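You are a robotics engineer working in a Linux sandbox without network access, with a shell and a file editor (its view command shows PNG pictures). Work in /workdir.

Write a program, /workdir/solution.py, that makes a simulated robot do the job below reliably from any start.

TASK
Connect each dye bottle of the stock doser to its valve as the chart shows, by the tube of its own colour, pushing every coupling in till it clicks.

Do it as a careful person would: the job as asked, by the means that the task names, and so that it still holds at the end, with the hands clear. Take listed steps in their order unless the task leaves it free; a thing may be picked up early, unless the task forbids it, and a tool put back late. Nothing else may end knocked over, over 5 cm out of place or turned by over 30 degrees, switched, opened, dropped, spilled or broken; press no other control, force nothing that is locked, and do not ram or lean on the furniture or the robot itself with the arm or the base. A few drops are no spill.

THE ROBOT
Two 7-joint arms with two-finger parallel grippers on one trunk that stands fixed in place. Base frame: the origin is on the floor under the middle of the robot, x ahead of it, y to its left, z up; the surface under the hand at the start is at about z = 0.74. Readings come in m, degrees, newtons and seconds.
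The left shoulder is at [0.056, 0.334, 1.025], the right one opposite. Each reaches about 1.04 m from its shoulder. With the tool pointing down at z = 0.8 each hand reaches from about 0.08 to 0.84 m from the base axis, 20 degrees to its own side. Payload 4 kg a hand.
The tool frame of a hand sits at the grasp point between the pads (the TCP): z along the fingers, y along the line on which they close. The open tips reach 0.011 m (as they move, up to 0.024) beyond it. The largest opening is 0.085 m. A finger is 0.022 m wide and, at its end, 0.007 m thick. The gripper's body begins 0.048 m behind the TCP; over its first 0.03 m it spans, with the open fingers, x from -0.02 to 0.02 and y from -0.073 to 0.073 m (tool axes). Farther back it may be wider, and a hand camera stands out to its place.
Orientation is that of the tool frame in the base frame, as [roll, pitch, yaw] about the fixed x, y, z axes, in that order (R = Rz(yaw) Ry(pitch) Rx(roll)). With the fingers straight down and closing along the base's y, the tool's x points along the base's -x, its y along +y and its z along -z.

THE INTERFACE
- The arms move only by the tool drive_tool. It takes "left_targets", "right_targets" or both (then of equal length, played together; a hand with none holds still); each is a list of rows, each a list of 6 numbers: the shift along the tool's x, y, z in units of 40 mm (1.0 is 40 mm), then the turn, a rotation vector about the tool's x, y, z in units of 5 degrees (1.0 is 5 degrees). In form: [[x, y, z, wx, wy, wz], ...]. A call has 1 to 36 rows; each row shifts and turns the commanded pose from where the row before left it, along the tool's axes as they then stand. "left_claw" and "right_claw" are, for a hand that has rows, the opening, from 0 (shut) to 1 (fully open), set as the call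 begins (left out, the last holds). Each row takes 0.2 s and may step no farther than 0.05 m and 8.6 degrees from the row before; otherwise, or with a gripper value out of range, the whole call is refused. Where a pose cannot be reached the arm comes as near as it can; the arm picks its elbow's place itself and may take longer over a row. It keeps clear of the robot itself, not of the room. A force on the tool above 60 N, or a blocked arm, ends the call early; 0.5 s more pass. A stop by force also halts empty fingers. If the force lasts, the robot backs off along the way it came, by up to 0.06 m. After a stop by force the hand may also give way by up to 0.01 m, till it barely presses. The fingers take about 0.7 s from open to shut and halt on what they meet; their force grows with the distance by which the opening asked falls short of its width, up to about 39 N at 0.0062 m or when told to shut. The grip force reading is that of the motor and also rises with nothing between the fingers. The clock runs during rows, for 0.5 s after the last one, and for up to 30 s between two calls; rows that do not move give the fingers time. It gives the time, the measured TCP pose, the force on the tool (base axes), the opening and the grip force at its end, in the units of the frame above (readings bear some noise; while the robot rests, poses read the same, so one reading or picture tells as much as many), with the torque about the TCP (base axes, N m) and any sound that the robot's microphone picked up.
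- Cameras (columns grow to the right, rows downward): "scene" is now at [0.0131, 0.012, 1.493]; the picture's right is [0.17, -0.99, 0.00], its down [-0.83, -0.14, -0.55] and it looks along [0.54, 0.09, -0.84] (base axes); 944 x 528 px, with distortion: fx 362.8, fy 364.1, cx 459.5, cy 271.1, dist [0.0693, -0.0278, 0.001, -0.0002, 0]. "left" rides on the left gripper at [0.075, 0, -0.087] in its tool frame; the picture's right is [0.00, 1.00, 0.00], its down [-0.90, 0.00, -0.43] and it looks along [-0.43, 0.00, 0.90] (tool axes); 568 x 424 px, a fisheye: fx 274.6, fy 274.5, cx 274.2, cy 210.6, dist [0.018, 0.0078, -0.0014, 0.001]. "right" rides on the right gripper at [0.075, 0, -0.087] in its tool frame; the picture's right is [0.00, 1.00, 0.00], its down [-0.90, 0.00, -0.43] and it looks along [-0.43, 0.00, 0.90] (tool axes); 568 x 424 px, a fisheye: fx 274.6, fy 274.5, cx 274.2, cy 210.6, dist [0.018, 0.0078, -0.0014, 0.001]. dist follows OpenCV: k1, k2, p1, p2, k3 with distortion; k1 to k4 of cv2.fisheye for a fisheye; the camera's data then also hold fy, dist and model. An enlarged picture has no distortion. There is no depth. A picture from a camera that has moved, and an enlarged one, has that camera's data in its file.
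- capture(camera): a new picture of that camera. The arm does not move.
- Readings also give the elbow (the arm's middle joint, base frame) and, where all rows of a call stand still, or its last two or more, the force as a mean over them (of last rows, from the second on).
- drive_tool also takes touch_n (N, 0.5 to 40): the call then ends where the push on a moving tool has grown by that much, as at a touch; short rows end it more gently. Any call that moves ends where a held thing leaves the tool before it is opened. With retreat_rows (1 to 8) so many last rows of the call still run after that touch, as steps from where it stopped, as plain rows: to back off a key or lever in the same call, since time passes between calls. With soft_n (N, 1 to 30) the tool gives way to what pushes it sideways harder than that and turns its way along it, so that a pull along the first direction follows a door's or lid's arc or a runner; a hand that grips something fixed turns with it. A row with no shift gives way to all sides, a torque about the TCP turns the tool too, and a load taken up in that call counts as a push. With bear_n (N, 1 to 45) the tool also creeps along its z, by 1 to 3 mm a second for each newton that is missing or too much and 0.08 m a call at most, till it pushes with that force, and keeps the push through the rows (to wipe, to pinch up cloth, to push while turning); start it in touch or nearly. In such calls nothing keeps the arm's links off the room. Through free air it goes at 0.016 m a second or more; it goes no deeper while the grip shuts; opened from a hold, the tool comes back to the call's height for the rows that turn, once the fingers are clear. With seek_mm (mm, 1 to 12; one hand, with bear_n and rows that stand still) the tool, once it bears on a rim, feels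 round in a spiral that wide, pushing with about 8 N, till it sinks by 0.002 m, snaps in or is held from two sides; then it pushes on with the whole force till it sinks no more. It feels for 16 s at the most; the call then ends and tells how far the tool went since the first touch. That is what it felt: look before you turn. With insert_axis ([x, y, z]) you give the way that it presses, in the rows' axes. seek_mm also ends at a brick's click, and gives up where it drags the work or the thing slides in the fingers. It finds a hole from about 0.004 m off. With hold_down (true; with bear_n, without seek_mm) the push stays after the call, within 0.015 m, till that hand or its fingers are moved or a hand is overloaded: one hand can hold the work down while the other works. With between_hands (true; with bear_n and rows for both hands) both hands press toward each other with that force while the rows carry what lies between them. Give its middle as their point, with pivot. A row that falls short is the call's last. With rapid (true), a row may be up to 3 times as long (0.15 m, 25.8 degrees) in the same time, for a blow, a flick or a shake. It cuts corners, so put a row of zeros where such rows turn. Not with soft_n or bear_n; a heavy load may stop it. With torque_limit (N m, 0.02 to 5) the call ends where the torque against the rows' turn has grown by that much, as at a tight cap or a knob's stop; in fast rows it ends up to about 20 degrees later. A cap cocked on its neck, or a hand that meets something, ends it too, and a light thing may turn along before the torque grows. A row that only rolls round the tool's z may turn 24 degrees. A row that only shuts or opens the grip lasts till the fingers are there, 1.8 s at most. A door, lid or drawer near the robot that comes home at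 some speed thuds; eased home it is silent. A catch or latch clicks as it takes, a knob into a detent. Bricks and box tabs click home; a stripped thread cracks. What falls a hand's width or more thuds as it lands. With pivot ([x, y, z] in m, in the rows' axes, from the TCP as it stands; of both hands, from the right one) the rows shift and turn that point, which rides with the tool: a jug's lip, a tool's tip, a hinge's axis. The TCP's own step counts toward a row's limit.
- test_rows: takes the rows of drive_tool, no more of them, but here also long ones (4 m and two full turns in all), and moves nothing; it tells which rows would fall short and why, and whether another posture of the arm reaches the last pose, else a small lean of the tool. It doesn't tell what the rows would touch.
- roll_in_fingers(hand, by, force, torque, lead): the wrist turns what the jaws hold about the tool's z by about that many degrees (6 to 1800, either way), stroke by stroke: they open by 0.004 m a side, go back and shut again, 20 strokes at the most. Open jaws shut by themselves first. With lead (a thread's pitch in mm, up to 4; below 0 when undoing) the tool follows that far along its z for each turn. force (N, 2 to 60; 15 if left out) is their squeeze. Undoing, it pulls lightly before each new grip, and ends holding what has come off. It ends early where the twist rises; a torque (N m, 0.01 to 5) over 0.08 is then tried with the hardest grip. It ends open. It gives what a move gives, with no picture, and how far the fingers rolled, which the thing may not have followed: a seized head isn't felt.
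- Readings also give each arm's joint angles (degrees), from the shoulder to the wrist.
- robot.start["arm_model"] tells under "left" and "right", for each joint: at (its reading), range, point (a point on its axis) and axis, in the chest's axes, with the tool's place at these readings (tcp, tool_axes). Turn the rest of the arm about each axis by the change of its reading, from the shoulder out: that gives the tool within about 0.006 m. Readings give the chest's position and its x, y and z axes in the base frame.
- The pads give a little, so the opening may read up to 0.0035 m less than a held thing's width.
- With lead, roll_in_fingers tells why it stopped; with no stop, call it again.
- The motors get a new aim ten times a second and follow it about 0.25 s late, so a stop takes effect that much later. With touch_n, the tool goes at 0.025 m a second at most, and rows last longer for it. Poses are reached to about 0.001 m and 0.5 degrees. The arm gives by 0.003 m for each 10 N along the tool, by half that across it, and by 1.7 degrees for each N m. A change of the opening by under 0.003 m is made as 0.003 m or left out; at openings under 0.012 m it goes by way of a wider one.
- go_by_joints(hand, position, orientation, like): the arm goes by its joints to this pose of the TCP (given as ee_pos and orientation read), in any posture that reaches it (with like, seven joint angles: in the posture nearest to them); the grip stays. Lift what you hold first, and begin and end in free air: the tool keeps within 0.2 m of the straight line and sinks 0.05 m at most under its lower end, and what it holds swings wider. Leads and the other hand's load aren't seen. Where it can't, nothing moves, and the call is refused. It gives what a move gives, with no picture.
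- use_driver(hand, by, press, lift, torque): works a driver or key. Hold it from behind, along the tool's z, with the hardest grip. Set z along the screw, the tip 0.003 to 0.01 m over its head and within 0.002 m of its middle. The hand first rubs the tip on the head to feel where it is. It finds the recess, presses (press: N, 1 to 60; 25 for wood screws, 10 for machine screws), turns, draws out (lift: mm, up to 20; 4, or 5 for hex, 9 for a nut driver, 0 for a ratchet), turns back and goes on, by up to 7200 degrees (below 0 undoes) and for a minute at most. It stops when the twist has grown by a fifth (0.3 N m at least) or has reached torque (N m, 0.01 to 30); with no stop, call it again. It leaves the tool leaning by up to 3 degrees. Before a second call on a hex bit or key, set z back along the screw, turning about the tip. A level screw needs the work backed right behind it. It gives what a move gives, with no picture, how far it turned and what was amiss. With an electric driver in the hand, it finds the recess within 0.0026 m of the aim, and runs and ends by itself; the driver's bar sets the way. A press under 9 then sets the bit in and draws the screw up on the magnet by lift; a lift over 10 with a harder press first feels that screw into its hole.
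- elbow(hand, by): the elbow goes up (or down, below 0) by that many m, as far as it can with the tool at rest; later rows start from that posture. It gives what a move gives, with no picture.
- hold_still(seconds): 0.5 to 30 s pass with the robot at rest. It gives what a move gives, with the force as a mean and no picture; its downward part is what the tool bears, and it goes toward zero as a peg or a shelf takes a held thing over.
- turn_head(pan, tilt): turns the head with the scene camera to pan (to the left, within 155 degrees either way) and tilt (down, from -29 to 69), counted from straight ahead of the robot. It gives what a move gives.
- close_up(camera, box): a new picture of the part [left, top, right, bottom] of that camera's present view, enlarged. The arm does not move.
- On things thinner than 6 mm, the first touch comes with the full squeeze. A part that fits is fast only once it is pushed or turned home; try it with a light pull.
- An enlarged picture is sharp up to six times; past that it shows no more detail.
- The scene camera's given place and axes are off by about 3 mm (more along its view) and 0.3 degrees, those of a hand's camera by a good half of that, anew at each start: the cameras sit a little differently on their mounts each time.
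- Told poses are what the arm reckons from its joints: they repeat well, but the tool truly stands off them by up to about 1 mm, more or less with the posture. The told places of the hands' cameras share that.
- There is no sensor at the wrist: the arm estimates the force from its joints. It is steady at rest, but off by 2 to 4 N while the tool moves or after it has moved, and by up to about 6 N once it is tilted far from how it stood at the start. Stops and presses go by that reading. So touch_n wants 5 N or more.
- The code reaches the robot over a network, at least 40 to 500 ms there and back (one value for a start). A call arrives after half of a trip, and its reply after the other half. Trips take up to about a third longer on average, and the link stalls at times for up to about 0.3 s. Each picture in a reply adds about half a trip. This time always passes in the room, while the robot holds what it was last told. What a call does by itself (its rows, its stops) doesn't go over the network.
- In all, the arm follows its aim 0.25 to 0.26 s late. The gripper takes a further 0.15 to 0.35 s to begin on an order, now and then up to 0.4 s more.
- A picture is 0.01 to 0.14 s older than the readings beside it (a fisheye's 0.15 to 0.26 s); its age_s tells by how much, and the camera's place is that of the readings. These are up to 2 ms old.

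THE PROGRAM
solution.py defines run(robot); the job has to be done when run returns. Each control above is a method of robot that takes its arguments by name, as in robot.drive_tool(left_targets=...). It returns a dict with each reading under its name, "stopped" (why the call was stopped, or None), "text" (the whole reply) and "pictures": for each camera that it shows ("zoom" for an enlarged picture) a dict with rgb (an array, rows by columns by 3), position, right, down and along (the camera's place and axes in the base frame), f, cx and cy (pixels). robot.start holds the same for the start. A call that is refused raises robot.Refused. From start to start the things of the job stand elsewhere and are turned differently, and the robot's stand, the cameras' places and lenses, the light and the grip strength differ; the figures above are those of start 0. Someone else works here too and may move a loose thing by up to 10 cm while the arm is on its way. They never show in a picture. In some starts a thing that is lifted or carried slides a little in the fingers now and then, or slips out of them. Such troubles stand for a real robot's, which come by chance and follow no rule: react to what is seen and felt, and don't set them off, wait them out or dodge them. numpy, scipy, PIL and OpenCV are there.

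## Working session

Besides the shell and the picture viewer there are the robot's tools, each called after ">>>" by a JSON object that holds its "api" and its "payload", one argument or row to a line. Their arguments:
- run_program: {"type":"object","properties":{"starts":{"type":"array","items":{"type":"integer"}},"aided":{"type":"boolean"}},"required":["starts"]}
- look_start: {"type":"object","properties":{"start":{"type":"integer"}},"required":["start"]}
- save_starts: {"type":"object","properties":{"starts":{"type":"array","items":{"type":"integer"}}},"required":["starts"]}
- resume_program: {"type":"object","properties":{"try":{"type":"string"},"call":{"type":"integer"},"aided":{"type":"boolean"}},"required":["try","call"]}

Start 0 reads:
time_s: 0.0
left_ee_pos: [0.4473, 0.3086, 1.0892]
left_orientation: [-180.0, 0.0, -179.9]
left_contact_force: [0.0, 0.0, 0.0]
left_moment: [0.0, 0.0, 0.0]
left_width: 0.085
left_grip_force: 0.1
left_joint angles: [-47.1, 39.4, -96.1, 85.3, 39.6, 97.5, 135.3]
left_elbow: [0.2301, 0.531, 1.3539]
right_ee_pos: [0.4451, -0.1162, 1.0818]
right_orientation: [-180.0, 0.0, 179.9]
right_contact_force: [0.0, 0.0, 0.0]
right_moment: [0.0, 0.0, 0.0]
right_width: 0.085
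right_grip_force: 0.0
right_joint angles: [8.3, 20.5, -30.6, 77.8, 10.3, 84.5, 141.6]
right_elbow: [0.2029, -0.3151, 1.42]
chest position: [-0.0001, -0.0001, 1.0249]
chest axes: [[1.0, -0.0004, 0.0], [0.0004, 1.0, 0.0], [0.0, 0.0, 1.0]]
head pan, tilt: [9.9, 56.9]
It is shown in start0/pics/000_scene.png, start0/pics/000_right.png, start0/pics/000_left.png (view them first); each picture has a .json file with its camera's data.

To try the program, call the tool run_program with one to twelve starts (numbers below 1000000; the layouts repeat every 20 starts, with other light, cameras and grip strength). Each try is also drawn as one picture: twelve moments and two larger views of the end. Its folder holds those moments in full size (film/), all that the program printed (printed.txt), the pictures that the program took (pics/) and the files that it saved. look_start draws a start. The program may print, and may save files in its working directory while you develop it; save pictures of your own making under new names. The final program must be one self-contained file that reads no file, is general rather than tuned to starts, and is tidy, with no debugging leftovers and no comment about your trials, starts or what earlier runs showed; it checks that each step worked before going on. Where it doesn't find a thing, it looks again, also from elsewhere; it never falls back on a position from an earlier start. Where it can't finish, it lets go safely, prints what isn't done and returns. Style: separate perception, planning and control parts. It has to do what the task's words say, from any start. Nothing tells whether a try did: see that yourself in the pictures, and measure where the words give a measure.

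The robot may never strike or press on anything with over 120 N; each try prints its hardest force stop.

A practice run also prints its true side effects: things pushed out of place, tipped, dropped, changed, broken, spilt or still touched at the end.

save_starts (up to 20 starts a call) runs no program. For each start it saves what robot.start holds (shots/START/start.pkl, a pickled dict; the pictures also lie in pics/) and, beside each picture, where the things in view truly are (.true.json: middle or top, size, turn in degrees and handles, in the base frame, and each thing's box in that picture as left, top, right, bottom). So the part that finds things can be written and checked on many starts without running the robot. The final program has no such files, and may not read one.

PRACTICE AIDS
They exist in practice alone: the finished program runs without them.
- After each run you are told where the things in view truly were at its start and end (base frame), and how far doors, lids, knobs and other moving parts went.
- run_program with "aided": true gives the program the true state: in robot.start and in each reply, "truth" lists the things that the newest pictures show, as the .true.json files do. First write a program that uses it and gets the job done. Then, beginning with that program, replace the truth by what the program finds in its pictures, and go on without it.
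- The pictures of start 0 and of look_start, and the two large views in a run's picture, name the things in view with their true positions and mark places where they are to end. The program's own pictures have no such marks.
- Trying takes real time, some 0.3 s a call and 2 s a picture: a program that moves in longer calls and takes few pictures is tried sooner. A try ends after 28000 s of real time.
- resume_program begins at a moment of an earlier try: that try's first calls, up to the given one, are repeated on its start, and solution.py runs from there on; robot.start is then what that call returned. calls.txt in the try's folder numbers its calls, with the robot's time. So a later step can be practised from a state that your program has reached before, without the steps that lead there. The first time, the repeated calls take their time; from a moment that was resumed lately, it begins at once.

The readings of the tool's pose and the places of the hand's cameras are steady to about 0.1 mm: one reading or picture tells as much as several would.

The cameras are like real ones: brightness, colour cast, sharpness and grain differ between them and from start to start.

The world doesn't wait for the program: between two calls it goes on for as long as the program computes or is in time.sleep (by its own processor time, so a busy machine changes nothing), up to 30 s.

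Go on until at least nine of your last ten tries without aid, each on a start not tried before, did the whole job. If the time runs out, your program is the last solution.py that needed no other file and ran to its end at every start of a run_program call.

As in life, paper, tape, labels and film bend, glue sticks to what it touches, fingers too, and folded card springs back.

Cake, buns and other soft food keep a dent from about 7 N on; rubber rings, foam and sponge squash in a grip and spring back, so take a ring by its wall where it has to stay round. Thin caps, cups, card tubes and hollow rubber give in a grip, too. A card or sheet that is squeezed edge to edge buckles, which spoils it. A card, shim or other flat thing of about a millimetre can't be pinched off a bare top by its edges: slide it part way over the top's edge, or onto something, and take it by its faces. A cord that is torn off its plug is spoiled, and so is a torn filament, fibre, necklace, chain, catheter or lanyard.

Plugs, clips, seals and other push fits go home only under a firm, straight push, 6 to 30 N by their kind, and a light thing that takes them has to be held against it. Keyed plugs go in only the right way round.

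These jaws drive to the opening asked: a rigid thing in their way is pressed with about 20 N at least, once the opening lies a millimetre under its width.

```bash
cd /workdir; ls -laR . | head -50; for f in start0/pics/*.json; do echo $f; cat $f; echo; done
```

```text
.:
total 16
drwxr-xr-x  4 agent agent 4096 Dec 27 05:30 .
drwxr-xr-x 22 root  root  4096 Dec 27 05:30 ..
drwxr-xr-x  2 agent agent 4096 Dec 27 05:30 pics
drwxr-xr-x  3 agent agent 4096 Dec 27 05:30 start0

./pics:
total 8
drwxr-xr-x 2 agent agent 4096 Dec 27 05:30 .
drwxr-xr-x 4 agent agent 4096 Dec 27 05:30 ..

./start0:
total 12
drwxr-xr-x 3 agent agent 4096 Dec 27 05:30 .
drwxr-xr-x 4 agent agent 4096 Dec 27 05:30 ..
drwxr-xr-x 2 agent agent 4096 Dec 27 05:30 pics

./start0/pics:
total 1404
drwxr-xr-x 2 agent agent   4096 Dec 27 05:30 .
drwxr-xr-x 3 agent agent   4096 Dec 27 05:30 ..
-rw-r--r-- 1 agent agent    268 Jan  1  1970 000_left.json
-rw-r--r-- 1 agent agent 344539 Jan  1  1970 000_left.png
-rw-r--r-- 1 agent agent    271 Jan  1  1970 000_right.json
-rw-r--r-- 1 agent agent 394224 Jan  1  1970 000_right.png
-rw-r--r-- 1 agent agent    273 Jan  1  1970 000_scene.json
-rw-r--r-- 1 agent agent 670436 Jan  1  1970 000_scene.png
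start0/pics/000_left.json
{"position": [0.3716, 0.309, 1.1756], "right": [0.0002, 1.0, 0.0009], "down": [0.9031, -0.0006, 0.4295], "along": [0.4295, 0.0008, -0.9031], "f": 274.6, "cx": 274.2, "cy": 210.6, "fy": 274.5, "dist": [0.018, 0.0078, -0.0014, 0.001], "model": "fisheye", "age_s": 0.228}
start0/pics/000_right.json
{"position": [0.3705, -0.117, 1.1675], "right": [0.0026, 1.0, -0.0001], "down": [0.9028, -0.0024, 0.4303], "along": [0.4303, -0.0012, -0.9028], "f": 274.6, "cx": 274.2, "cy": 210.6, "fy": 274.5, "dist": [0.018, 0.0078, -0.0014, 0.001], "model": "fisheye", "age_s": 0.198}
start0/pics/000_scene.json
{"position": [0.0131, 0.012, 1.493], "right": [0.1711, -0.9853, 0.0], "down": [-0.8255, -0.1433, -0.546], "along": [0.5379, 0.0934, -0.8378], "f": 362.8, "cx": 459.5, "cy": 271.1, "fy": 364.1, "dist": [0.0693, -0.0278, 0.001, -0.0002, 0], "model": "radial", "age_s": 0.045}
```

View /workdir/start0/pics/000_scene.png

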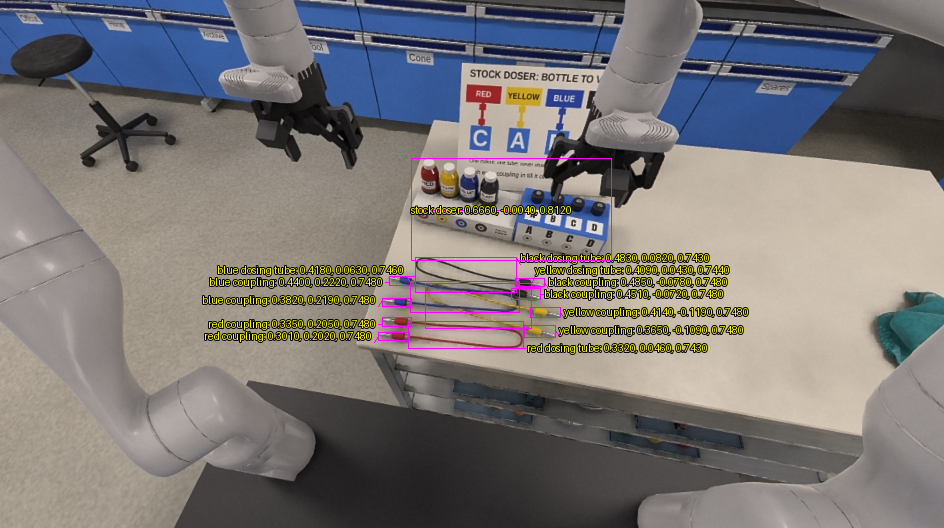

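View /workdir/start0/pics/000_right.png

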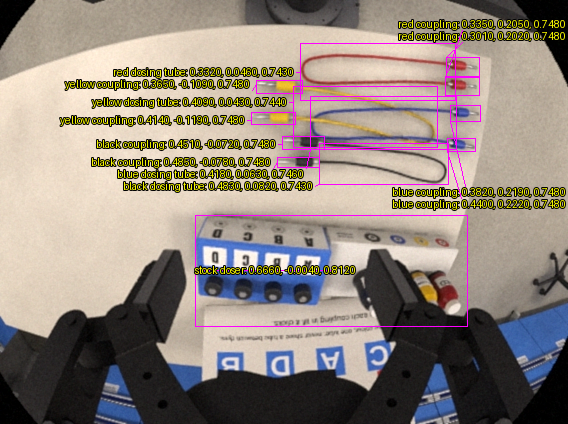

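View /workdir/start0/pics/000_left.png

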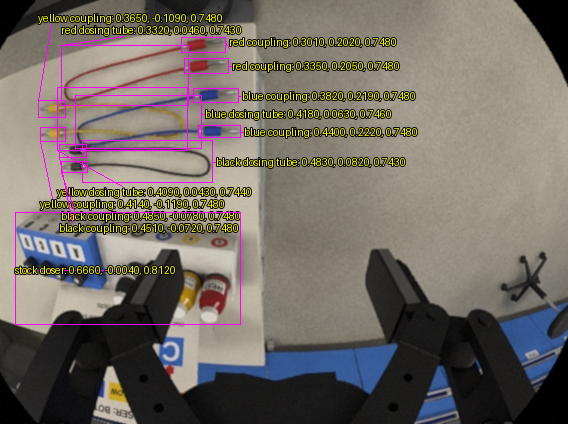

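>>> {"api": "save_starts", "payload": {
  "starts": [0,1,2,3,4,5,6,7,8,9,10,11,12,13,14,15,16,17,18,19]
}}

```text
shots/0: start.pkl, pics/000_scene.true.json, pics/000_right.true.json, pics/000_left.true.json
shots/1: start.pkl, pics/000_scene.true.json, pics/000_right.true.json, pics/000_left.true.json
shots/2: start.pkl, pics/000_scene.true.json, pics/000_right.true.json, pics/000_left.true.json
shots/3: start.pkl, pics/000_scene.true.json, pics/000_right.true.json, pics/000_left.true.json
shots/4: start.pkl, pics/000_scene.true.json, pics/000_right.true.json, pics/000_left.true.json
shots/5: start.pkl, pics/000_scene.true.json, pics/000_right.true.json, pics/000_left.true.json
shots/6: start.pkl, pics/000_scene.true.json, pics/000_right.true.json, pics/000_left.true.json
shots/7: start.pkl, pics/000_scene.true.json, pics/000_right.true.json, pics/000_left.true.json
shots/8: start.pkl, pics/000_scene.true.json, pics/000_right.true.json, pics/000_left.true.json
shots/9: start.pkl, pics/000_scene.true.json, pics/000_right.true.json, pics/000_left.true.json
shots/10: start.pkl, pics/000_scene.true.json, pics/000_right.true.json, pics/000_left.true.json
shots/11: start.pkl, pics/000_scene.true.json, pics/000_right.true.json, pics/000_left.true.json
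shots/12: start.pkl, pics/000_scene.true.json, pics/000_right.true.json, pics/000_left.true.json
shots/13: start.pkl, pics/000_scene.true.json, pics/000_right.true.json, pics/000_left.true.json
shots/14: start.pkl, pics/000_scene.true.json, pics/000_right.true.json, pics/000_left.true.json
shots/15: start.pkl, pics/000_scene.true.json, pics/000_right.true.json, pics/000_left.true.json
shots/16: start.pkl, pics/000_scene.true.json, pics/000_right.true.json, pics/000_left.true.json
shots/17: start.pkl, pics/000_scene.true.json, pics/000_right.true.json, pics/000_left.true.json
shots/18: start.pkl, pics/000_scene.true.json, pics/000_right.true.json, pics/000_left.true.json
shots/19: start.pkl, pics/000_scene.true.json, pics/000_right.true.json, pics/000_left.true.json
```

```bash
cd /workdir; ls shots/0 shots/0/pics; cat shots/0/pics/000_scene.true.json; echo; python3 -c "
import pickle
d=pickle.load(open('shots/0/start.pkl','rb'))
for k,v in d.items():
    if k=='pictures':
        for kk,vv in v.items(): print(kk,{a:(b if a!='rgb' else b.shape) for a,b in vv.items()})
    else: print(k,v)
"; nproc; free -g; python3 -V; pip list 2>/dev/null
```

```text
shots/0:
pics
start.pkl

shots/0/pics:
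000_left.json
000_left.png
000_left.true.json
000_right.json
000_right.png
000_right.true.json
000_scene.json
000_scene.png
000_scene.true.json
{"time_s": 0.0, "things": [{"name": "red dosing tube", "centre": [0.332, 0.046, 0.743], "corners": [[0.331, -0.071, 0.742], [0.353, -0.069, 0.742], [0.338, 0.174, 0.748], [0.304, 0.171, 0.748]], "top_z": 0.748, "box": [408, 321, 523, 348]}, {"name": "red coupling", "centre": [0.301, 0.202, 0.748], "size": [0.017, 0.017, 0.066], "yaw": 80.0, "tilt": 90, "foot_top_z": [0.74, 0.757], "box": [378, 332, 409, 340]}, {"name": "red coupling", "centre": [0.335, 0.205, 0.748], "size": [0.017, 0.017, 0.066], "yaw": 77.0, "tilt": 90, "foot_top_z": [0.74, 0.757], "box": [382, 317, 411, 326]}, {"name": "yellow dosing tube", "centre": [0.409, 0.043, 0.744], "corners": [[0.415, -0.088, 0.749], [0.441, 0.154, 0.742], [0.416, 0.156, 0.742], [0.368, -0.078, 0.748]], "top_z": 0.749, "box": [425, 283, 531, 328]}, {"name": "yellow coupling", "centre": [0.414, -0.119, 0.748], "size": [0.017, 0.017, 0.066], "yaw": 45.0, "tilt": 89, "foot_top_z": [0.739, 0.758], "box": [530, 307, 560, 317]}, {"name": "yellow coupling", "centre": [0.365, -0.109, 0.748], "size": [0.017, 0.017, 0.066], "yaw": -22.0, "tilt": 90, "foot_top_z": [0.74, 0.757], "box": [524, 325, 555, 337]}, {"name": "blue dosing tube", "centre": [0.418, 0.063, 0.746], "corners": [[0.416, -0.054, 0.742], [0.442, -0.049, 0.743], [0.439, 0.191, 0.749], [0.384, 0.188, 0.749]], "top_z": 0.749, "box": [410, 281, 519, 312]}, {"name": "blue coupling", "centre": [0.382, 0.219, 0.748], "size": [0.017, 0.017, 0.066], "yaw": -25.0, "tilt": 89, "foot_top_z": [0.739, 0.758], "box": [382, 298, 411, 306]}, {"name": "blue coupling", "centre": [0.44, 0.222, 0.748], "size": [0.017, 0.017, 0.066], "yaw": -29.0, "tilt":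 89, "foot_top_z": [0.739, 0.758], "box": [389, 276, 415, 285]}, {"name": "black dosing tube", "centre": [0.483, 0.082, 0.743], "corners": [[0.485, -0.047, 0.748], [0.511, 0.195, 0.742], [0.485, 0.195, 0.742], [0.455, -0.041, 0.748]], "top_z": 0.748, "box": [415, 257, 516, 292]}, {"name": "black coupling", "centre": [0.485, -0.078, 0.748], "size": [0.017, 0.017, 0.066], "yaw": -17.0, "tilt": 90, "foot_top_z": [0.74, 0.757], "box": [515, 278, 544, 286]}, {"name": "black coupling", "centre": [0.451, -0.072, 0.748], "size": [0.017, 0.017, 0.066], "yaw": -136.0, "tilt": 90, "foot_top_z": [0.74, 0.757], "box": [511, 288, 540, 299]}, {"name": "stock doser", "centre": [0.666, -0.004, 0.812], "size": [0.48, 0.12, 0.144], "yaw": -96.0, "tilt": 0, "foot_top_z": [0.74, 0.884], "box": [411, 158, 611, 260]}]}
stopped None
text time_s: 0.0
left_ee_pos: [0.4473, 0.3086, 1.0892]
left_orientation: [-180.0, 0.0, -179.9]
left_contact_force: [0.0, 0.0, 0.0]
left_moment: [0.0, 0.0, 0.0]
left_width: 0.085
left_grip_force: 0.1
left_joint angles: [-47.1, 39.4, -96.1, 85.3, 39.6, 97.5, 135.3]
left_elbow: [0.2301, 0.531, 1.3539]
right_ee_pos: [0.4451, -0.1162, 1.0818]
right_orientation: [-180.0, 0.0, 179.9]
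right_contact_force: [0.0, 0.0, 0.0]
right_moment: [0.0, 0.0, 0.0]
right_width: 0.085
right_grip_force: 0.0
right_joint angles: [8.3, 20.5, -30.6, 77.8, 10.3, 84.5, 141.6]
right_elbow: [0.2029, -0.3151, 1.42]
chest position: [-0.0001, -0.0001, 1.0249]
chest axes: [[1.0, -0.0004, 0.0], [0.0004, 1.0, 0.0], [0.0, 0.0, 1.0]]
head pan, tilt: [9.9, 56.9]
time_s 0.0
left_ee_pos [0.4473, 0.3086, 1.0892]
left_orientation [-180.0, 0.0, -179.9]
left_contact_force [0.0, 0.0, 0.0]
left_moment [0.0, 0.0, 0.0]
left_width 0.085
left_grip_force 0.1
left_joint angles [-47.1, 39.4, -96.1, 85.3, 39.6, 97.5, 135.3]
left_elbow [0.2301, 0.531, 1.3539]
right_ee_pos [0.4451, -0.1162, 1.0818]
right_orientation [-180.0, 0.0, 179.9]
right_contact_force [0.0, 0.0, 0.0]
right_moment [0.0, 0.0, 0.0]
right_width 0.085
right_grip_force 0.0
right_joint angles [8.3, 20.5, -30.6, 77.8, 10.3, 84.5, 141.6]
right_elbow [0.2029, -0.3151, 1.42]
chest position [-0.0001, -0.0001, 1.0249]
chest axes [[1.0, -0.0004, 0.0], [0.0004, 1.0, 0.0], [0.0, 0.0, 1.0]]
head pan, tilt [9.9, 56.9]
scene {'position': array([0.0131, 0.012 , 1.493 ]), 'right': array([ 0.1711, -0.9853,  0.    ]), 'down': array([-0.8255, -0.1433, -0.546 ]), 'along': array([ 0.5379,  0.0934, -0.8378]), 'f': 362.8, 'cx': 459.5, 'cy': 271.1, 'fy': 364.1, 'dist': array([ 0.0693, -0.0278,  0.001 , -0.0002,  0.    ]), 'model': 'radial', 'age_s': 0.045, 'rgb': (528, 944, 3)}
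right {'position': array([ 0.3705, -0.117 ,  1.1675]), 'right': array([ 2.6e-03,  1.0e+00, -1.0e-04]), 'down': array([ 0.9028, -0.0024,  0.4303]), 'along': array([ 0.4303, -0.0012, -0.9028]), 'f': 274.6, 'cx': 274.2, 'cy': 210.6, 'fy': 274.5, 'dist': array([ 0.018 ,  0.0078, -0.0014,  0.001 ]), 'model': 'fisheye', 'age_s': 0.198, 'rgb': (424, 568, 3)}
left {'position': array([0.3716, 0.309 , 1.1756]), 'right': array([2.e-04, 1.e+00, 9.e-04]), 'down': array([ 9.031e-01, -6.000e-04,  4.295e-01]), 'along': array([ 4.295e-01,  8.000e-04, -9.031e-01]), 'f': 274.6, 'cx': 274.2, 'cy': 210.6, 'fy': 274.5, 'dist': array([ 0.018 ,  0.0078, -0.0014,  0.001 ]), 'model': 'fisheye', 'age_s': 0.228, 'rgb': (424, 568, 3)}
arm_model {'left': {'at': [-47.11, 39.44, -96.13, 85.32, 39.6, 97.54, 135.27], 'range': [[-175.0, 175.0], [-126.0, 126.0], [-175.0, 175.0], [2.0, 145.0], [-175.0, 175.0], [-117.0, 117.0], [-175.0, 175.0]], 'point': [[0.06, 0.33, -0.1284], [0.0561, 0.3337, 0.0], [0.1424, 0.4359, 0.1625], [0.2295, 0.5307, 0.329], [0.3727, 0.3824, 0.3602], [0.4473, 0.3085, 0.374], [0.4471, 0.3085, 0.2066]], 'axis': [[0.0, 0.0, -1.0], [-0.7327, 0.6806, 0.0], [0.4324, 0.4655, 0.7723], [0.6008, 0.4899, -0.6317], [0.7054, -0.6967, 0.1306], [0.7027, 0.7115, 0.0004], [-0.0003, 0.0008, -1.0]], 'slides': [False, False, False, False, False, False, False], 'tcp': [0.4471, 0.3086, 0.0645], 'tool_axes': [[-1.0, -0.0015, 0.0003], [-0.0015, 1.0, 0.0008], [-0.0003, 0.0008, -1.0]]}, 'right': {'at': [8.32, 20.47, -30.64, 77.78, 10.33, 84.51, 141.6], 'range': [[-175.0, 175.0], [-126.0, 126.0], [-175.0, 175.0], [2.0, 145.0], [-175.0, 175.0], [-117.0, 117.0], [-175.0, 175.0]], 'point': [[0.06, -0.33, -0.1284], [0.0608, -0.3353, 0.0], [0.1345, -0.331, 0.1971], [0.2035, -0.3154, 0.3953], [0.3624, -0.1817, 0.3765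], [0.445, -0.1161, 0.3664], [0.4449, -0.116, 0.1989]], 'axis': [[0.0, 0.0, 1.0], [-0.1447, 0.9895, 0.0], [-0.346, -0.0506, -0.9369], [-0.5969, 0.7822, 0.1782], [-0.7807, -0.6175, 0.0957], [-0.6204, 0.7843, -0.0004], [-0.0003, 0.0002, 1.0]], 'slides': [False, False, False, False, False, False, False], 'tcp': [0.445, -0.116, 0.0569], 'tool_axes': [[-1.0, 0.001, -0.0003], [0.001, 1.0, -0.0002], [0.0003, -0.0002, -1.0]]}}
2
               total        used        free      shared  buff/cache   available
Mem:               3           0           3           0           0           3
Swap:              0           0           0
Python 3.13.15
```

```bash
cd /workdir; mkdir -p dev view; cat > dev/montage.py <<'E'
import pickle, numpy as np, cv2, json
for g in range(5):
    ims=[]
    for s in range(4*g,4*g+4):
        d=pickle.load(open(f'shots/{s}/start.pkl','rb'))
        im=d['pictures']['scene']['rgb'][:,:,::-1].copy()
        cv2.putText(im,str(s),(10,30),0,1,(0,0,255),2)
        ims.append(im)
    cv2.imwrite(f'view/m{g}.png',np.vstack([np.hstack(ims[:2]),np.hstack(ims[2:])]))
for s in range(20):
    d=pickle.load(open(f'shots/{s}/start.pkl','rb'))
    t=json.load(open(f'shots/{s}/pics/000_scene.true.json'))['things']
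    print(s,d['left_ee_pos'],d['right_ee_pos'],d['head pan, tilt'],d['chest position'])
    for x in t:
        if 'tube' not in x['name']: print('    ',x['name'],x['centre'],x.get('size'),x.get('yaw'),x.get('foot_top_z'))
E
python3 dev/montage.py; python3 -c "import cv2, scipy, numpy; print(cv2.__version__, scipy.__version__, numpy.__version__)"
```

```text
0 [0.4473, 0.3086, 1.0892] [0.4451, -0.1162, 1.0818] [9.9, 56.9] [-0.0001, -0.0001, 1.0249]
     red coupling [0.301, 0.202, 0.748] [0.017, 0.017, 0.066] 80.0 [0.74, 0.757]
     red coupling [0.335, 0.205, 0.748] [0.017, 0.017, 0.066] 77.0 [0.74, 0.757]
     yellow coupling [0.414, -0.119, 0.748] [0.017, 0.017, 0.066] 45.0 [0.739, 0.758]
     yellow coupling [0.365, -0.109, 0.748] [0.017, 0.017, 0.066] -22.0 [0.74, 0.757]
     blue coupling [0.382, 0.219, 0.748] [0.017, 0.017, 0.066] -25.0 [0.739, 0.758]
     blue coupling [0.44, 0.222, 0.748] [0.017, 0.017, 0.066] -29.0 [0.739, 0.758]
     black coupling [0.485, -0.078, 0.748] [0.017, 0.017, 0.066] -17.0 [0.74, 0.757]
     black coupling [0.451, -0.072, 0.748] [0.017, 0.017, 0.066] -136.0 [0.74, 0.757]
     stock doser [0.666, -0.004, 0.812] [0.48, 0.12, 0.144] -96.0 [0.74, 0.884]
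1 [0.5288, 0.3911, 1.0195] [0.3731, -0.0462, 1.0243] [4.7, 60.6] [0.0001, -0.0, 1.0245]
     red coupling [0.265, 0.274, 0.748] [0.017, 0.017, 0.066] -128.0 [0.739, 0.758]
     red coupling [0.3, 0.276, 0.748] [0.017, 0.017, 0.066] -134.0 [0.739, 0.758]
     yellow coupling [0.371, 0.009, 0.748] [0.017, 0.017, 0.066] 13.0 [0.739, 0.758]
     yellow coupling [0.327, -0.043, 0.748] [0.017, 0.017, 0.066] -141.0 [0.74, 0.757]
     blue coupling [0.467, 0.26, 0.748] [0.017, 0.017, 0.066] -175.0 [0.74, 0.757]
     blue coupling [0.5, 0.269, 0.748] [0.017, 0.017, 0.066] -173.0 [0.74, 0.757]
     black coupling [0.413, -0.066, 0.748] [0.017, 0.017, 0.066] -42.0 [0.74, 0.757]
     black coupling [0.38, -0.063, 0.748] [0.017, 0.017, 0.066] 176.0 [0.739, 0.758]
     stock doser [0.62, 0.011, 0.812] [0.48, 0.12, 0.144] -84.0 [0.74, 0.885]
2 [0.3714, 0.0557, 1.1264] [0.5027, -0.3753, 1.0369] [-1.4, 60.7] [-0.0002, 0.0002, 1.025]
     red coupling [0.325, 0.072, 0.748] [0.017, 0.017, 0.066] -72.0 [0.738, 0.758]
     red coupling [0.346, 0.073, 0.748] [0.017, 0.017, 0.066] 146.0 [0.74, 0.757]
     yellow coupling [0.402, -0.227, 0.748] [0.017, 0.017, 0.066] 42.0 [0.737, 0.76]
     yellow coupling [0.353, -0.258, 0.748] [0.017, 0.017, 0.066] 44.0 [0.736, 0.76]
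     blue coupling [0.407, 0.073, 0.748] [0.017, 0.017, 0.066] -84.0 [0.738, 0.759]
     blue coupling [0.445, 0.065, 0.748] [0.017, 0.017, 0.066] 172.0 [0.74, 0.757]
     black coupling [0.497, -0.239, 0.748] [0.017, 0.017, 0.066] -170.0 [0.738, 0.759]
     black coupling [0.453, -0.26, 0.748] [0.017, 0.017, 0.066] -176.0 [0.738, 0.759]
     stock doser [0.643, -0.193, 0.812] [0.48, 0.12, 0.144] -77.0 [0.74, 0.884]
3 [0.4966, 0.2206, 1.0579] [0.4339, -0.1527, 1.0773] [13.2, 54.1] [-0.0, 0.0001, 1.0248]
     red coupling [0.416, 0.221, 0.748] [0.017, 0.017, 0.066] 67.0 [0.74, 0.757]
     red coupling [0.45, 0.221, 0.748] [0.017, 0.017, 0.066] 60.0 [0.74, 0.757]
     yellow coupling [0.5, -0.09, 0.748] [0.017, 0.017, 0.066] 163.0 [0.739, 0.758]
     yellow coupling [0.47, -0.088, 0.748] [0.017, 0.017, 0.066] 130.0 [0.738, 0.759]
     blue coupling [0.493, 0.226, 0.748] [0.017, 0.017, 0.066] 2.0 [0.739, 0.758]
     blue coupling [0.512, 0.231, 0.748] [0.017, 0.017, 0.066] -7.0 [0.738, 0.759]
     black coupling [0.585, -0.072, 0.748] [0.017, 0.017, 0.066] -107.0 [0.74, 0.757]
     black coupling [0.554, -0.074, 0.748] [0.017, 0.017, 0.066] 126.0 [0.739, 0.758]
     stock doser [0.753, -0.055, 0.812] [0.48, 0.12, 0.144] -95.0 [0.74, 0.884]
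4 [0.4944, 0.226, 1.0624] [0.4404, -0.1308, 1.0875] [17.6, 61.6] [-0.0002, 0.0001, 1.0247]
     red coupling [0.302, 0.184, 0.748] [0.017, 0.017, 0.066] 75.0 [0.74, 0.757]
     red coupling [0.326, 0.183, 0.748] [0.017, 0.017, 0.066] 133.0 [0.74, 0.757]
     yellow coupling [0.394, -0.102, 0.748] [0.017, 0.017, 0.066] -19.0 [0.74, 0.757]
     yellow coupling [0.36, -0.104, 0.748] [0.017, 0.017, 0.066] -105.0 [0.74, 0.757]
     blue coupling [0.416, 0.224, 0.748] [0.017, 0.017, 0.066] -168.0 [0.737, 0.76]
     blue coupling [0.468, 0.225, 0.749] [0.017, 0.017, 0.066] 175.0 [0.736, 0.762]
     black coupling [0.488, -0.085, 0.749] [0.017, 0.017, 0.066] -35.0 [0.74, 0.757]
     black coupling [0.446, -0.088, 0.748] [0.017, 0.017, 0.066] 176.0 [0.738, 0.759]
     stock doser [0.651, -0.047, 0.812] [0.48, 0.12, 0.144] -75.0 [0.74, 0.884]
5 [0.4711, 0.4139, 1.1026] [0.3744, -0.0375, 1.1005] [8.1, 60.3] [-0.0001, -0.0001, 1.0248]
     red coupling [0.249, 0.196, 0.748] [0.017, 0.017, 0.066] 79.0 [0.74, 0.757]
     red coupling [0.283, 0.198, 0.748] [0.017, 0.017, 0.066] 73.0 [0.74, 0.757]
     yellow coupling [0.355, -0.061, 0.748] [0.017, 0.017, 0.066] 109.0 [0.74, 0.757]
     yellow coupling [0.321, -0.06, 0.748] [0.017, 0.017, 0.066] -100.0 [0.74, 0.757]
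     blue coupling [0.356, 0.271, 0.748] [0.017, 0.017, 0.066] -122.0 [0.74, 0.757]
     blue coupling [0.39, 0.271, 0.748] [0.017, 0.017, 0.066] 65.0 [0.74, 0.757]
     black coupling [0.427, -0.052, 0.748] [0.017, 0.017, 0.066] -56.0 [0.74, 0.757]
     black coupling [0.393, -0.053, 0.748] [0.017, 0.017, 0.066] 26.0 [0.74, 0.757]
     stock doser [0.564, 0.069, 0.812] [0.48, 0.12, 0.144] -92.0 [0.74, 0.884]
6 [0.4339, 0.1529, 1.093] [0.4597, -0.2898, 1.0681] [-11.2, 58.2] [-0.0002, -0.0, 1.0247]
     red coupling [0.303, 0.129, 0.748] [0.017, 0.017, 0.066] -162.0 [0.737, 0.759]
     red coupling [0.353, 0.115, 0.748] [0.017, 0.017, 0.066] 180.0 [0.739, 0.758]
     yellow coupling [0.389, -0.189, 0.748] [0.017, 0.017, 0.066] 100.0 [0.739, 0.758]
     yellow coupling [0.35, -0.204, 0.748] [0.017, 0.017, 0.066] 134.0 [0.738, 0.758]
     blue coupling [0.406, 0.121, 0.748] [0.017, 0.017, 0.066] 128.0 [0.74, 0.757]
     blue coupling [0.44, 0.121, 0.748] [0.017, 0.017, 0.066] 64.0 [0.74, 0.757]
     black coupling [0.494, -0.188, 0.748] [0.017, 0.017, 0.066] -48.0 [0.74, 0.757]
     black coupling [0.46, -0.189, 0.748] [0.017, 0.017, 0.066] -120.0 [0.74, 0.757]
     stock doser [0.654, -0.104, 0.812] [0.48, 0.12, 0.144] -90.0 [0.74, 0.884]
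7 [0.4392, 0.136, 1.0619] [0.4164, -0.1946, 1.1217] [4.2, 63.0] [0.0, 0.0, 1.0249]
     red coupling [0.253, 0.11, 0.748] [0.017, 0.017, 0.066] 10.0 [0.74, 0.757]
     red coupling [0.277, 0.108, 0.748] [0.017, 0.017, 0.066] -39.0 [0.739, 0.758]
     yellow coupling [0.351, -0.22, 0.748] [0.017, 0.017, 0.066] 62.0 [0.738, 0.759]
     yellow coupling [0.319, -0.219, 0.748] [0.017, 0.017, 0.066] 61.0 [0.738, 0.758]
     blue coupling [0.357, 0.121, 0.748] [0.017, 0.017, 0.066] -127.0 [0.739, 0.758]
     blue coupling [0.39, 0.122, 0.748] [0.017, 0.017, 0.066] 111.0 [0.74, 0.757]
     black coupling [0.436, -0.206, 0.748] [0.017, 0.017, 0.066] 44.0 [0.736, 0.76]
     black coupling [0.406, -0.224, 0.748] [0.017, 0.017, 0.066] 37.0 [0.737, 0.76]
     stock doser [0.578, -0.123, 0.812] [0.48, 0.12, 0.144] -96.0 [0.74, 0.884]
8 [0.4066, 0.2152, 1.0867] [0.4427, -0.1244, 1.0909] [5.8, 59.4] [0.0002, -0.0001, 1.0249]
     red coupling [0.324, 0.227, 0.748] [0.017, 0.017, 0.066] 179.0 [0.739, 0.758]
     red coupling [0.351, 0.226, 0.748] [0.017, 0.017, 0.066] 177.0 [0.739, 0.758]
     yellow coupling [0.378, -0.089, 0.748] [0.017, 0.017, 0.066] 34.0 [0.738, 0.759]
     yellow coupling [0.345, -0.111, 0.748] [0.017, 0.017, 0.066] 26.0 [0.739, 0.758]
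     blue coupling [0.406, 0.221, 0.748] [0.017, 0.017, 0.066] 128.0 [0.74, 0.757]
     blue coupling [0.44, 0.221, 0.748] [0.017, 0.017, 0.066] 64.0 [0.74, 0.757]
     black coupling [0.477, -0.109, 0.748] [0.017, 0.017, 0.066] -61.0 [0.74, 0.757]
     black coupling [0.443, -0.103, 0.748] [0.017, 0.017, 0.066] -132.0 [0.74, 0.757]
     stock doser [0.658, -0.056, 0.812] [0.48, 0.12, 0.144] -75.0 [0.74, 0.884]
9 [0.4254, 0.1746, 1.0908] [0.459, -0.2901, 1.063] [6.8, 60.1] [-0.0001, -0.0, 1.0249]
     red coupling [0.302, 0.115, 0.748] [0.017, 0.017, 0.066] 27.0 [0.739, 0.758]
     red coupling [0.348, 0.12, 0.748] [0.017, 0.017, 0.066] 5.0 [0.738, 0.758]
     yellow coupling [0.379, -0.218, 0.748] [0.017, 0.017, 0.066] 136.0 [0.735, 0.761]
     yellow coupling [0.334, -0.204, 0.748] [0.017, 0.017, 0.066] 134.0 [0.737, 0.76]
     blue coupling [0.417, 0.114, 0.748] [0.017, 0.017, 0.066] -123.0 [0.735, 0.761]
     blue coupling [0.443, 0.111, 0.748] [0.017, 0.017, 0.066] -172.0 [0.739, 0.758]
     black coupling [0.49, -0.185, 0.748] [0.017, 0.017, 0.066] -83.0 [0.74, 0.757]
     black coupling [0.454, -0.191, 0.748] [0.017, 0.017, 0.066] 134.0 [0.739, 0.758]
     stock doser [0.65, -0.103, 0.812] [0.48, 0.12, 0.144] -82.0 [0.74, 0.884]
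10 [0.4496, 0.0969, 1.12] [0.4449, -0.3115, 1.0933] [-15.9, 60.9] [-0.0001, 0.0001, 1.0248]
     red coupling [0.258, 0.123, 0.748] [0.017, 0.017, 0.066] -2.0 [0.739, 0.758]
     red coupling [0.276, 0.125, 0.748] [0.017, 0.017, 0.066] 9.0 [0.74, 0.757]
     yellow coupling [0.306, -0.199, 0.748] [0.017, 0.017, 0.066] -9.0 [0.74, 0.757]
     yellow coupling [0.272, -0.205, 0.748] [0.017, 0.017, 0.066] -93.0 [0.74, 0.757]
     blue coupling [0.373, 0.118, 0.748] [0.017, 0.017, 0.066] -164.0 [0.737, 0.76]
     blue coupling [0.413, 0.121, 0.75] [0.017, 0.017, 0.066] -177.0 [0.736, 0.763]
     black coupling [0.489, -0.142, 0.748] [0.017, 0.017, 0.066] 154.0 [0.739, 0.758]
     black coupling [0.433, -0.188, 0.748] [0.017, 0.017, 0.066] 174.0 [0.738, 0.758]
     stock doser [0.62, -0.121, 0.812] [0.48, 0.12, 0.144] -98.0 [0.74, 0.884]
11 [0.4206, 0.344, 1.0759] [0.4552, -0.064, 1.1004] [19.5, 66.0] [0.0001, 0.0002, 1.0248]
     red coupling [0.253, 0.242, 0.749] [0.017, 0.017, 0.066] 86.0 [0.74, 0.757]
     red coupling [0.286, 0.229, 0.748] [0.017, 0.017, 0.066] -177.0 [0.74, 0.757]
     yellow coupling [0.357, -0.066, 0.749] [0.017, 0.017, 0.066] -64.0 [0.74, 0.757]
     yellow coupling [0.334, -0.07, 0.748] [0.017, 0.017, 0.066] 111.0 [0.739, 0.758]
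     blue coupling [0.356, 0.271, 0.748] [0.017, 0.017, 0.066] 128.0 [0.74, 0.757]
     blue coupling [0.39, 0.271, 0.748] [0.017, 0.017, 0.066] 64.0 [0.74, 0.757]
     black coupling [0.435, -0.027, 0.748] [0.017, 0.017, 0.066] -33.0 [0.74, 0.757]
     black coupling [0.401, -0.027, 0.748] [0.017, 0.017, 0.066] -137.0 [0.74, 0.757]
     stock doser [0.622, 0.025, 0.812] [0.48, 0.12, 0.144] -92.0 [0.74, 0.884]
12 [0.4648, 0.2812, 1.0173] [0.4356, -0.1469, 1.1206] [18.0, 59.0] [0.0, 0.0001, 1.0248]
     red coupling [0.355, 0.23, 0.748] [0.017, 0.017, 0.066] 59.0 [0.74, 0.757]
     red coupling [0.389, 0.228, 0.748] [0.017, 0.017, 0.066] 24.0 [0.74, 0.757]
     yellow coupling [0.476, -0.104, 0.748] [0.017, 0.017, 0.066] -173.0 [0.74, 0.757]
     yellow coupling [0.429, -0.13, 0.749] [0.017, 0.017, 0.066] -77.0 [0.74, 0.757]
     blue coupling [0.455, 0.219, 0.748] [0.017, 0.017, 0.066] -108.0 [0.739, 0.758]
     blue coupling [0.49, 0.221, 0.748] [0.017, 0.017, 0.066] 155.0 [0.74, 0.757]
     black coupling [0.541, -0.098, 0.748] [0.017, 0.017, 0.066] -54.0 [0.74, 0.757]
     black coupling [0.507, -0.097, 0.748] [0.017, 0.017, 0.066] -121.0 [0.74, 0.757]
     stock doser [0.69, -0.011, 0.812] [0.48, 0.12, 0.144] -97.0 [0.74, 0.884]
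13 [0.4488, 0.1008, 1.0476] [0.4646, -0.2819, 1.0265] [-4.1, 57.2] [-0.0, 0.0001, 1.025]
     red coupling [0.31, 0.127, 0.748] [0.017, 0.017, 0.066] 55.0 [0.74, 0.757]
     red coupling [0.341, 0.129, 0.748] [0.017, 0.017, 0.066] 11.0 [0.74, 0.757]
     yellow coupling [0.374, -0.201, 0.748] [0.017, 0.017, 0.066] -176.0 [0.739, 0.758]
     yellow coupling [0.338, -0.195, 0.748] [0.017, 0.017, 0.066] 179.0 [0.739, 0.758]
     blue coupling [0.404, 0.119, 0.748] [0.017, 0.017, 0.066] 135.0 [0.74, 0.757]
     blue coupling [0.44, 0.121, 0.748] [0.017, 0.017, 0.066] 113.0 [0.74, 0.757]
     black coupling [0.488, -0.214, 0.748] [0.017, 0.017, 0.066] -65.0 [0.74, 0.757]
     black coupling [0.456, -0.204, 0.748] [0.017, 0.017, 0.066] -143.0 [0.74, 0.757]
     stock doser [0.637, -0.087, 0.812] [0.48, 0.12, 0.144] -101.0 [0.74, 0.884]
14 [0.4329, 0.1544, 1.1119] [0.4149, -0.1981, 1.1201] [7.7, 64.7] [0.0002, 0.0001, 1.0248]
     red coupling [0.246, 0.125, 0.748] [0.017, 0.017, 0.066] 27.0 [0.74, 0.757]
     red coupling [0.28, 0.126, 0.749] [0.017, 0.017, 0.066] 13.0 [0.74, 0.757]
     yellow coupling [0.314, -0.152, 0.748] [0.017, 0.017, 0.066] 22.0 [0.739, 0.758]
     yellow coupling [0.282, -0.166, 0.748] [0.017, 0.017, 0.066] 22.0 [0.739, 0.758]
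     blue coupling [0.356, 0.171, 0.748] [0.017, 0.017, 0.066] 128.0 [0.74, 0.757]
     blue coupling [0.39, 0.171, 0.748] [0.017, 0.017, 0.066] 64.0 [0.74, 0.757]
     black coupling [0.438, -0.161, 0.748] [0.017, 0.017, 0.066] -65.0 [0.74, 0.757]
     black coupling [0.405, -0.153, 0.748] [0.017, 0.017, 0.066] -137.0 [0.74, 0.757]
     stock doser [0.598, -0.078, 0.812] [0.48, 0.12, 0.144] -85.0 [0.74, 0.884]
15 [0.5103, 0.1866, 1.0509] [0.464, -0.2834, 1.0671] [0.9, 54.8] [0.0, -0.0001, 1.0247]
     red coupling [0.365, 0.12, 0.748] [0.017, 0.017, 0.066] -146.0 [0.739, 0.758]
     red coupling [0.441, 0.089, 0.748] [0.017, 0.017, 0.066] 159.0 [0.74, 0.757]
     yellow coupling [0.446, -0.206, 0.748] [0.017, 0.017, 0.066] 178.0 [0.739, 0.758]
     yellow coupling [0.405, -0.214, 0.748] [0.017, 0.017, 0.066] 168.0 [0.738, 0.759]
     blue coupling [0.618, 0.102, 0.748] [0.017, 0.017, 0.066] -125.0 [0.738, 0.758]
     blue coupling [0.591, 0.125, 0.749] [0.017, 0.017, 0.066] 24.0 [0.74, 0.757]
     black coupling [0.535, -0.177, 0.748] [0.017, 0.017, 0.066] -65.0 [0.74, 0.757]
     black coupling [0.501, -0.177, 0.748] [0.017, 0.017, 0.066] -132.0 [0.74, 0.757]
     stock doser [0.719, -0.099, 0.812] [0.48, 0.12, 0.144] -86.0 [0.74, 0.884]
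16 [0.4404, 0.132, 1.083] [0.396, -0.2334, 1.1106] [-36.0, 61.0] [-0.0, -0.0, 1.0246]
     red coupling [0.346, 0.057, 0.748] [0.017, 0.017, 0.066] 79.0 [0.74, 0.757]
     red coupling [0.38, 0.058, 0.748] [0.017, 0.017, 0.066] 75.0 [0.74, 0.757]
     yellow coupling [0.458, -0.254, 0.748] [0.017, 0.017, 0.066] -7.0 [0.74, 0.757]
     yellow coupling [0.425, -0.259, 0.748] [0.017, 0.017, 0.066] -71.0 [0.74, 0.757]
     blue coupling [0.456, 0.071, 0.748] [0.017, 0.017, 0.066] 125.0 [0.74, 0.757]
     blue coupling [0.49, 0.071, 0.748] [0.017, 0.017, 0.066] 91.0 [0.74, 0.757]
     black coupling [0.545, -0.249, 0.749] [0.017, 0.017, 0.066] -131.0 [0.74, 0.757]
     black coupling [0.522, -0.245, 0.748] [0.017, 0.017, 0.066] 104.0 [0.738, 0.758]
17 [0.4132, 0.2012, 1.0944] [0.411, -0.2064, 1.0817] [-13.3, 59.5] [0.0001, 0.0001, 1.0249]
     red coupling [0.368, 0.168, 0.748] [0.017, 0.017, 0.066] 18.0 [0.74, 0.757]
     red coupling [0.4, 0.171, 0.748] [0.017, 0.017, 0.066] 86.0 [0.74, 0.757]
     yellow coupling [0.439, 0.008, 0.748] [0.017, 0.017, 0.066] -129.0 [0.738, 0.759]
     yellow coupling [0.454, -0.063, 0.752] [0.017, 0.017, 0.066] -109.0 [0.743, 0.762]
     blue coupling [0.456, 0.171, 0.749] [0.017, 0.017, 0.066] 76.0 [0.74, 0.757]
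     blue coupling [0.49, 0.171, 0.748] [0.017, 0.017, 0.066] 62.0 [0.74, 0.757]
     black coupling [0.538, -0.154, 0.748] [0.017, 0.017, 0.066] -56.0 [0.74, 0.757]
     black coupling [0.504, -0.151, 0.748] [0.017, 0.017, 0.066] -126.0 [0.74, 0.757]
     stock doser [0.697, -0.092, 0.812] [0.48, 0.12, 0.144] -88.0 [0.74, 0.884]
18 [0.4468, 0.1078, 1.0407] [0.4115, -0.2052, 1.0774] [-1.9, 54.8] [-0.0001, -0.0001, 1.0247]
     red coupling [0.348, 0.043, 0.748] [0.017, 0.017, 0.066] 71.0 [0.74, 0.757]
     red coupling [0.382, 0.041, 0.748] [0.017, 0.017, 0.066] 64.0 [0.74, 0.757]
     yellow coupling [0.443, -0.215, 0.748] [0.017, 0.017, 0.066] 24.0 [0.739, 0.758]
     yellow coupling [0.411, -0.206, 0.748] [0.017, 0.017, 0.066] 10.0 [0.739, 0.758]
     blue coupling [0.445, 0.108, 0.748] [0.017, 0.017, 0.066] 2.0 [0.74, 0.757]
     blue coupling [0.481, 0.128, 0.748] [0.017, 0.017, 0.066] -114.0 [0.738, 0.759]
     black coupling [0.574, -0.2, 0.75] [0.017, 0.017, 0.066] 106.0 [0.739, 0.762]
     black coupling [0.53, -0.191, 0.749] [0.017, 0.017, 0.066] -6.0 [0.74, 0.757]
     stock doser [0.71, -0.127, 0.812] [0.48, 0.12, 0.144] -75.0 [0.74, 0.884]
19 [0.5042, 0.2024, 1.0412] [0.4376, -0.1414, 1.0477] [4.2, 53.1] [0.0001, -0.0, 1.0248]
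     red coupling [0.431, 0.151, 0.748] [0.017, 0.017, 0.066] -94.0 [0.738, 0.758]
     red coupling [0.452, 0.149, 0.748] [0.017, 0.017, 0.066] -111.0 [0.738, 0.759]
     yellow coupling [0.481, -0.16, 0.748] [0.017, 0.017, 0.066] -165.0 [0.739, 0.758]
     yellow coupling [0.464, -0.164, 0.748] [0.017, 0.017, 0.066] 51.0 [0.738, 0.759]
     blue coupling [0.506, 0.171, 0.748] [0.017, 0.017, 0.066] 98.0 [0.74, 0.757]
     blue coupling [0.541, 0.175, 0.748] [0.017, 0.017, 0.066] -123.0 [0.738, 0.758]
     black coupling [0.586, -0.163, 0.749] [0.017, 0.017, 0.066] -50.0 [0.74, 0.757]
     black coupling [0.56, -0.156, 0.748] [0.017, 0.017, 0.066] 129.0 [0.738, 0.759]
     stock doser [0.752, -0.039, 0.812] [0.48, 0.12, 0.144] -94.0 [0.74, 0.884]
4.12.0 1.16.1 2.3.5
```

View /workdir/view/m0.png

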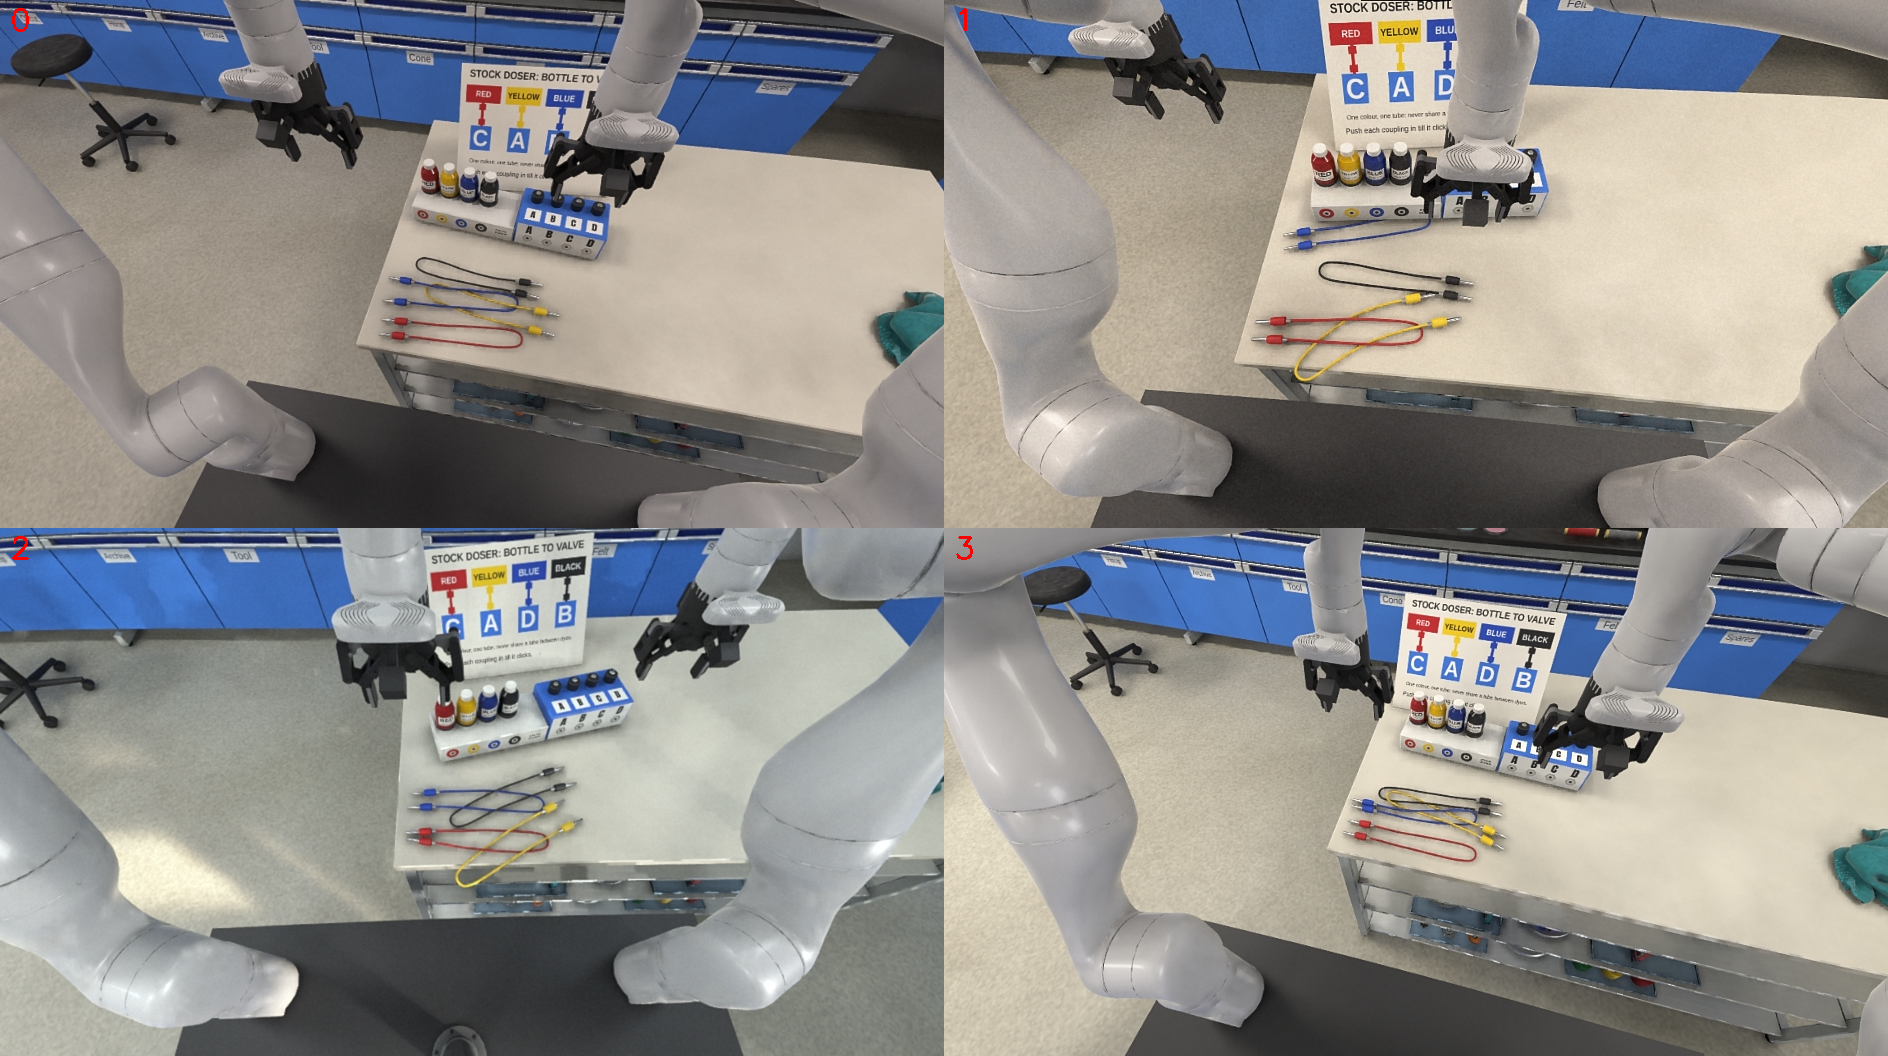

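```bash
cd /workdir; cat > dev/montage.py <<'E'
import pickle, numpy as np, cv2, json
ims=[]
for s in range(4,20):
    d=pickle.load(open(f'shots/{s}/start.pkl','rb'))
    p=d['pictures']['scene']
    im=p['rgb'][:,:,::-1].copy()
    t=json.load(open(f'shots/{s}/pics/000_scene.true.json'))['things']
    b=np.array([x['box'] for x in t]); 
    cx=(b[:,0].min()+b[:,2].max())//2; y1=min(528,b[:,3].max()+20)
    x0=int(np.clip(cx-200,0,944-400)); y0=max(0,y1-400)
    c=np.zeros((400,400,3),np.uint8); cc=im[y0:y1,x0:x0+400]; c[:cc.shape[0],:cc.shape[1]]=cc
    cv2.putText(c,str(s),(10,30),0,1,(0,0,255),2)
    ims.append(c)
cv2.imwrite('view/m1.png',np.vstack([np.hstack(ims[4*i:4*i+4]) for i in range(4)]))
E
python3 dev/montage.py
```

```text
(no output)
```

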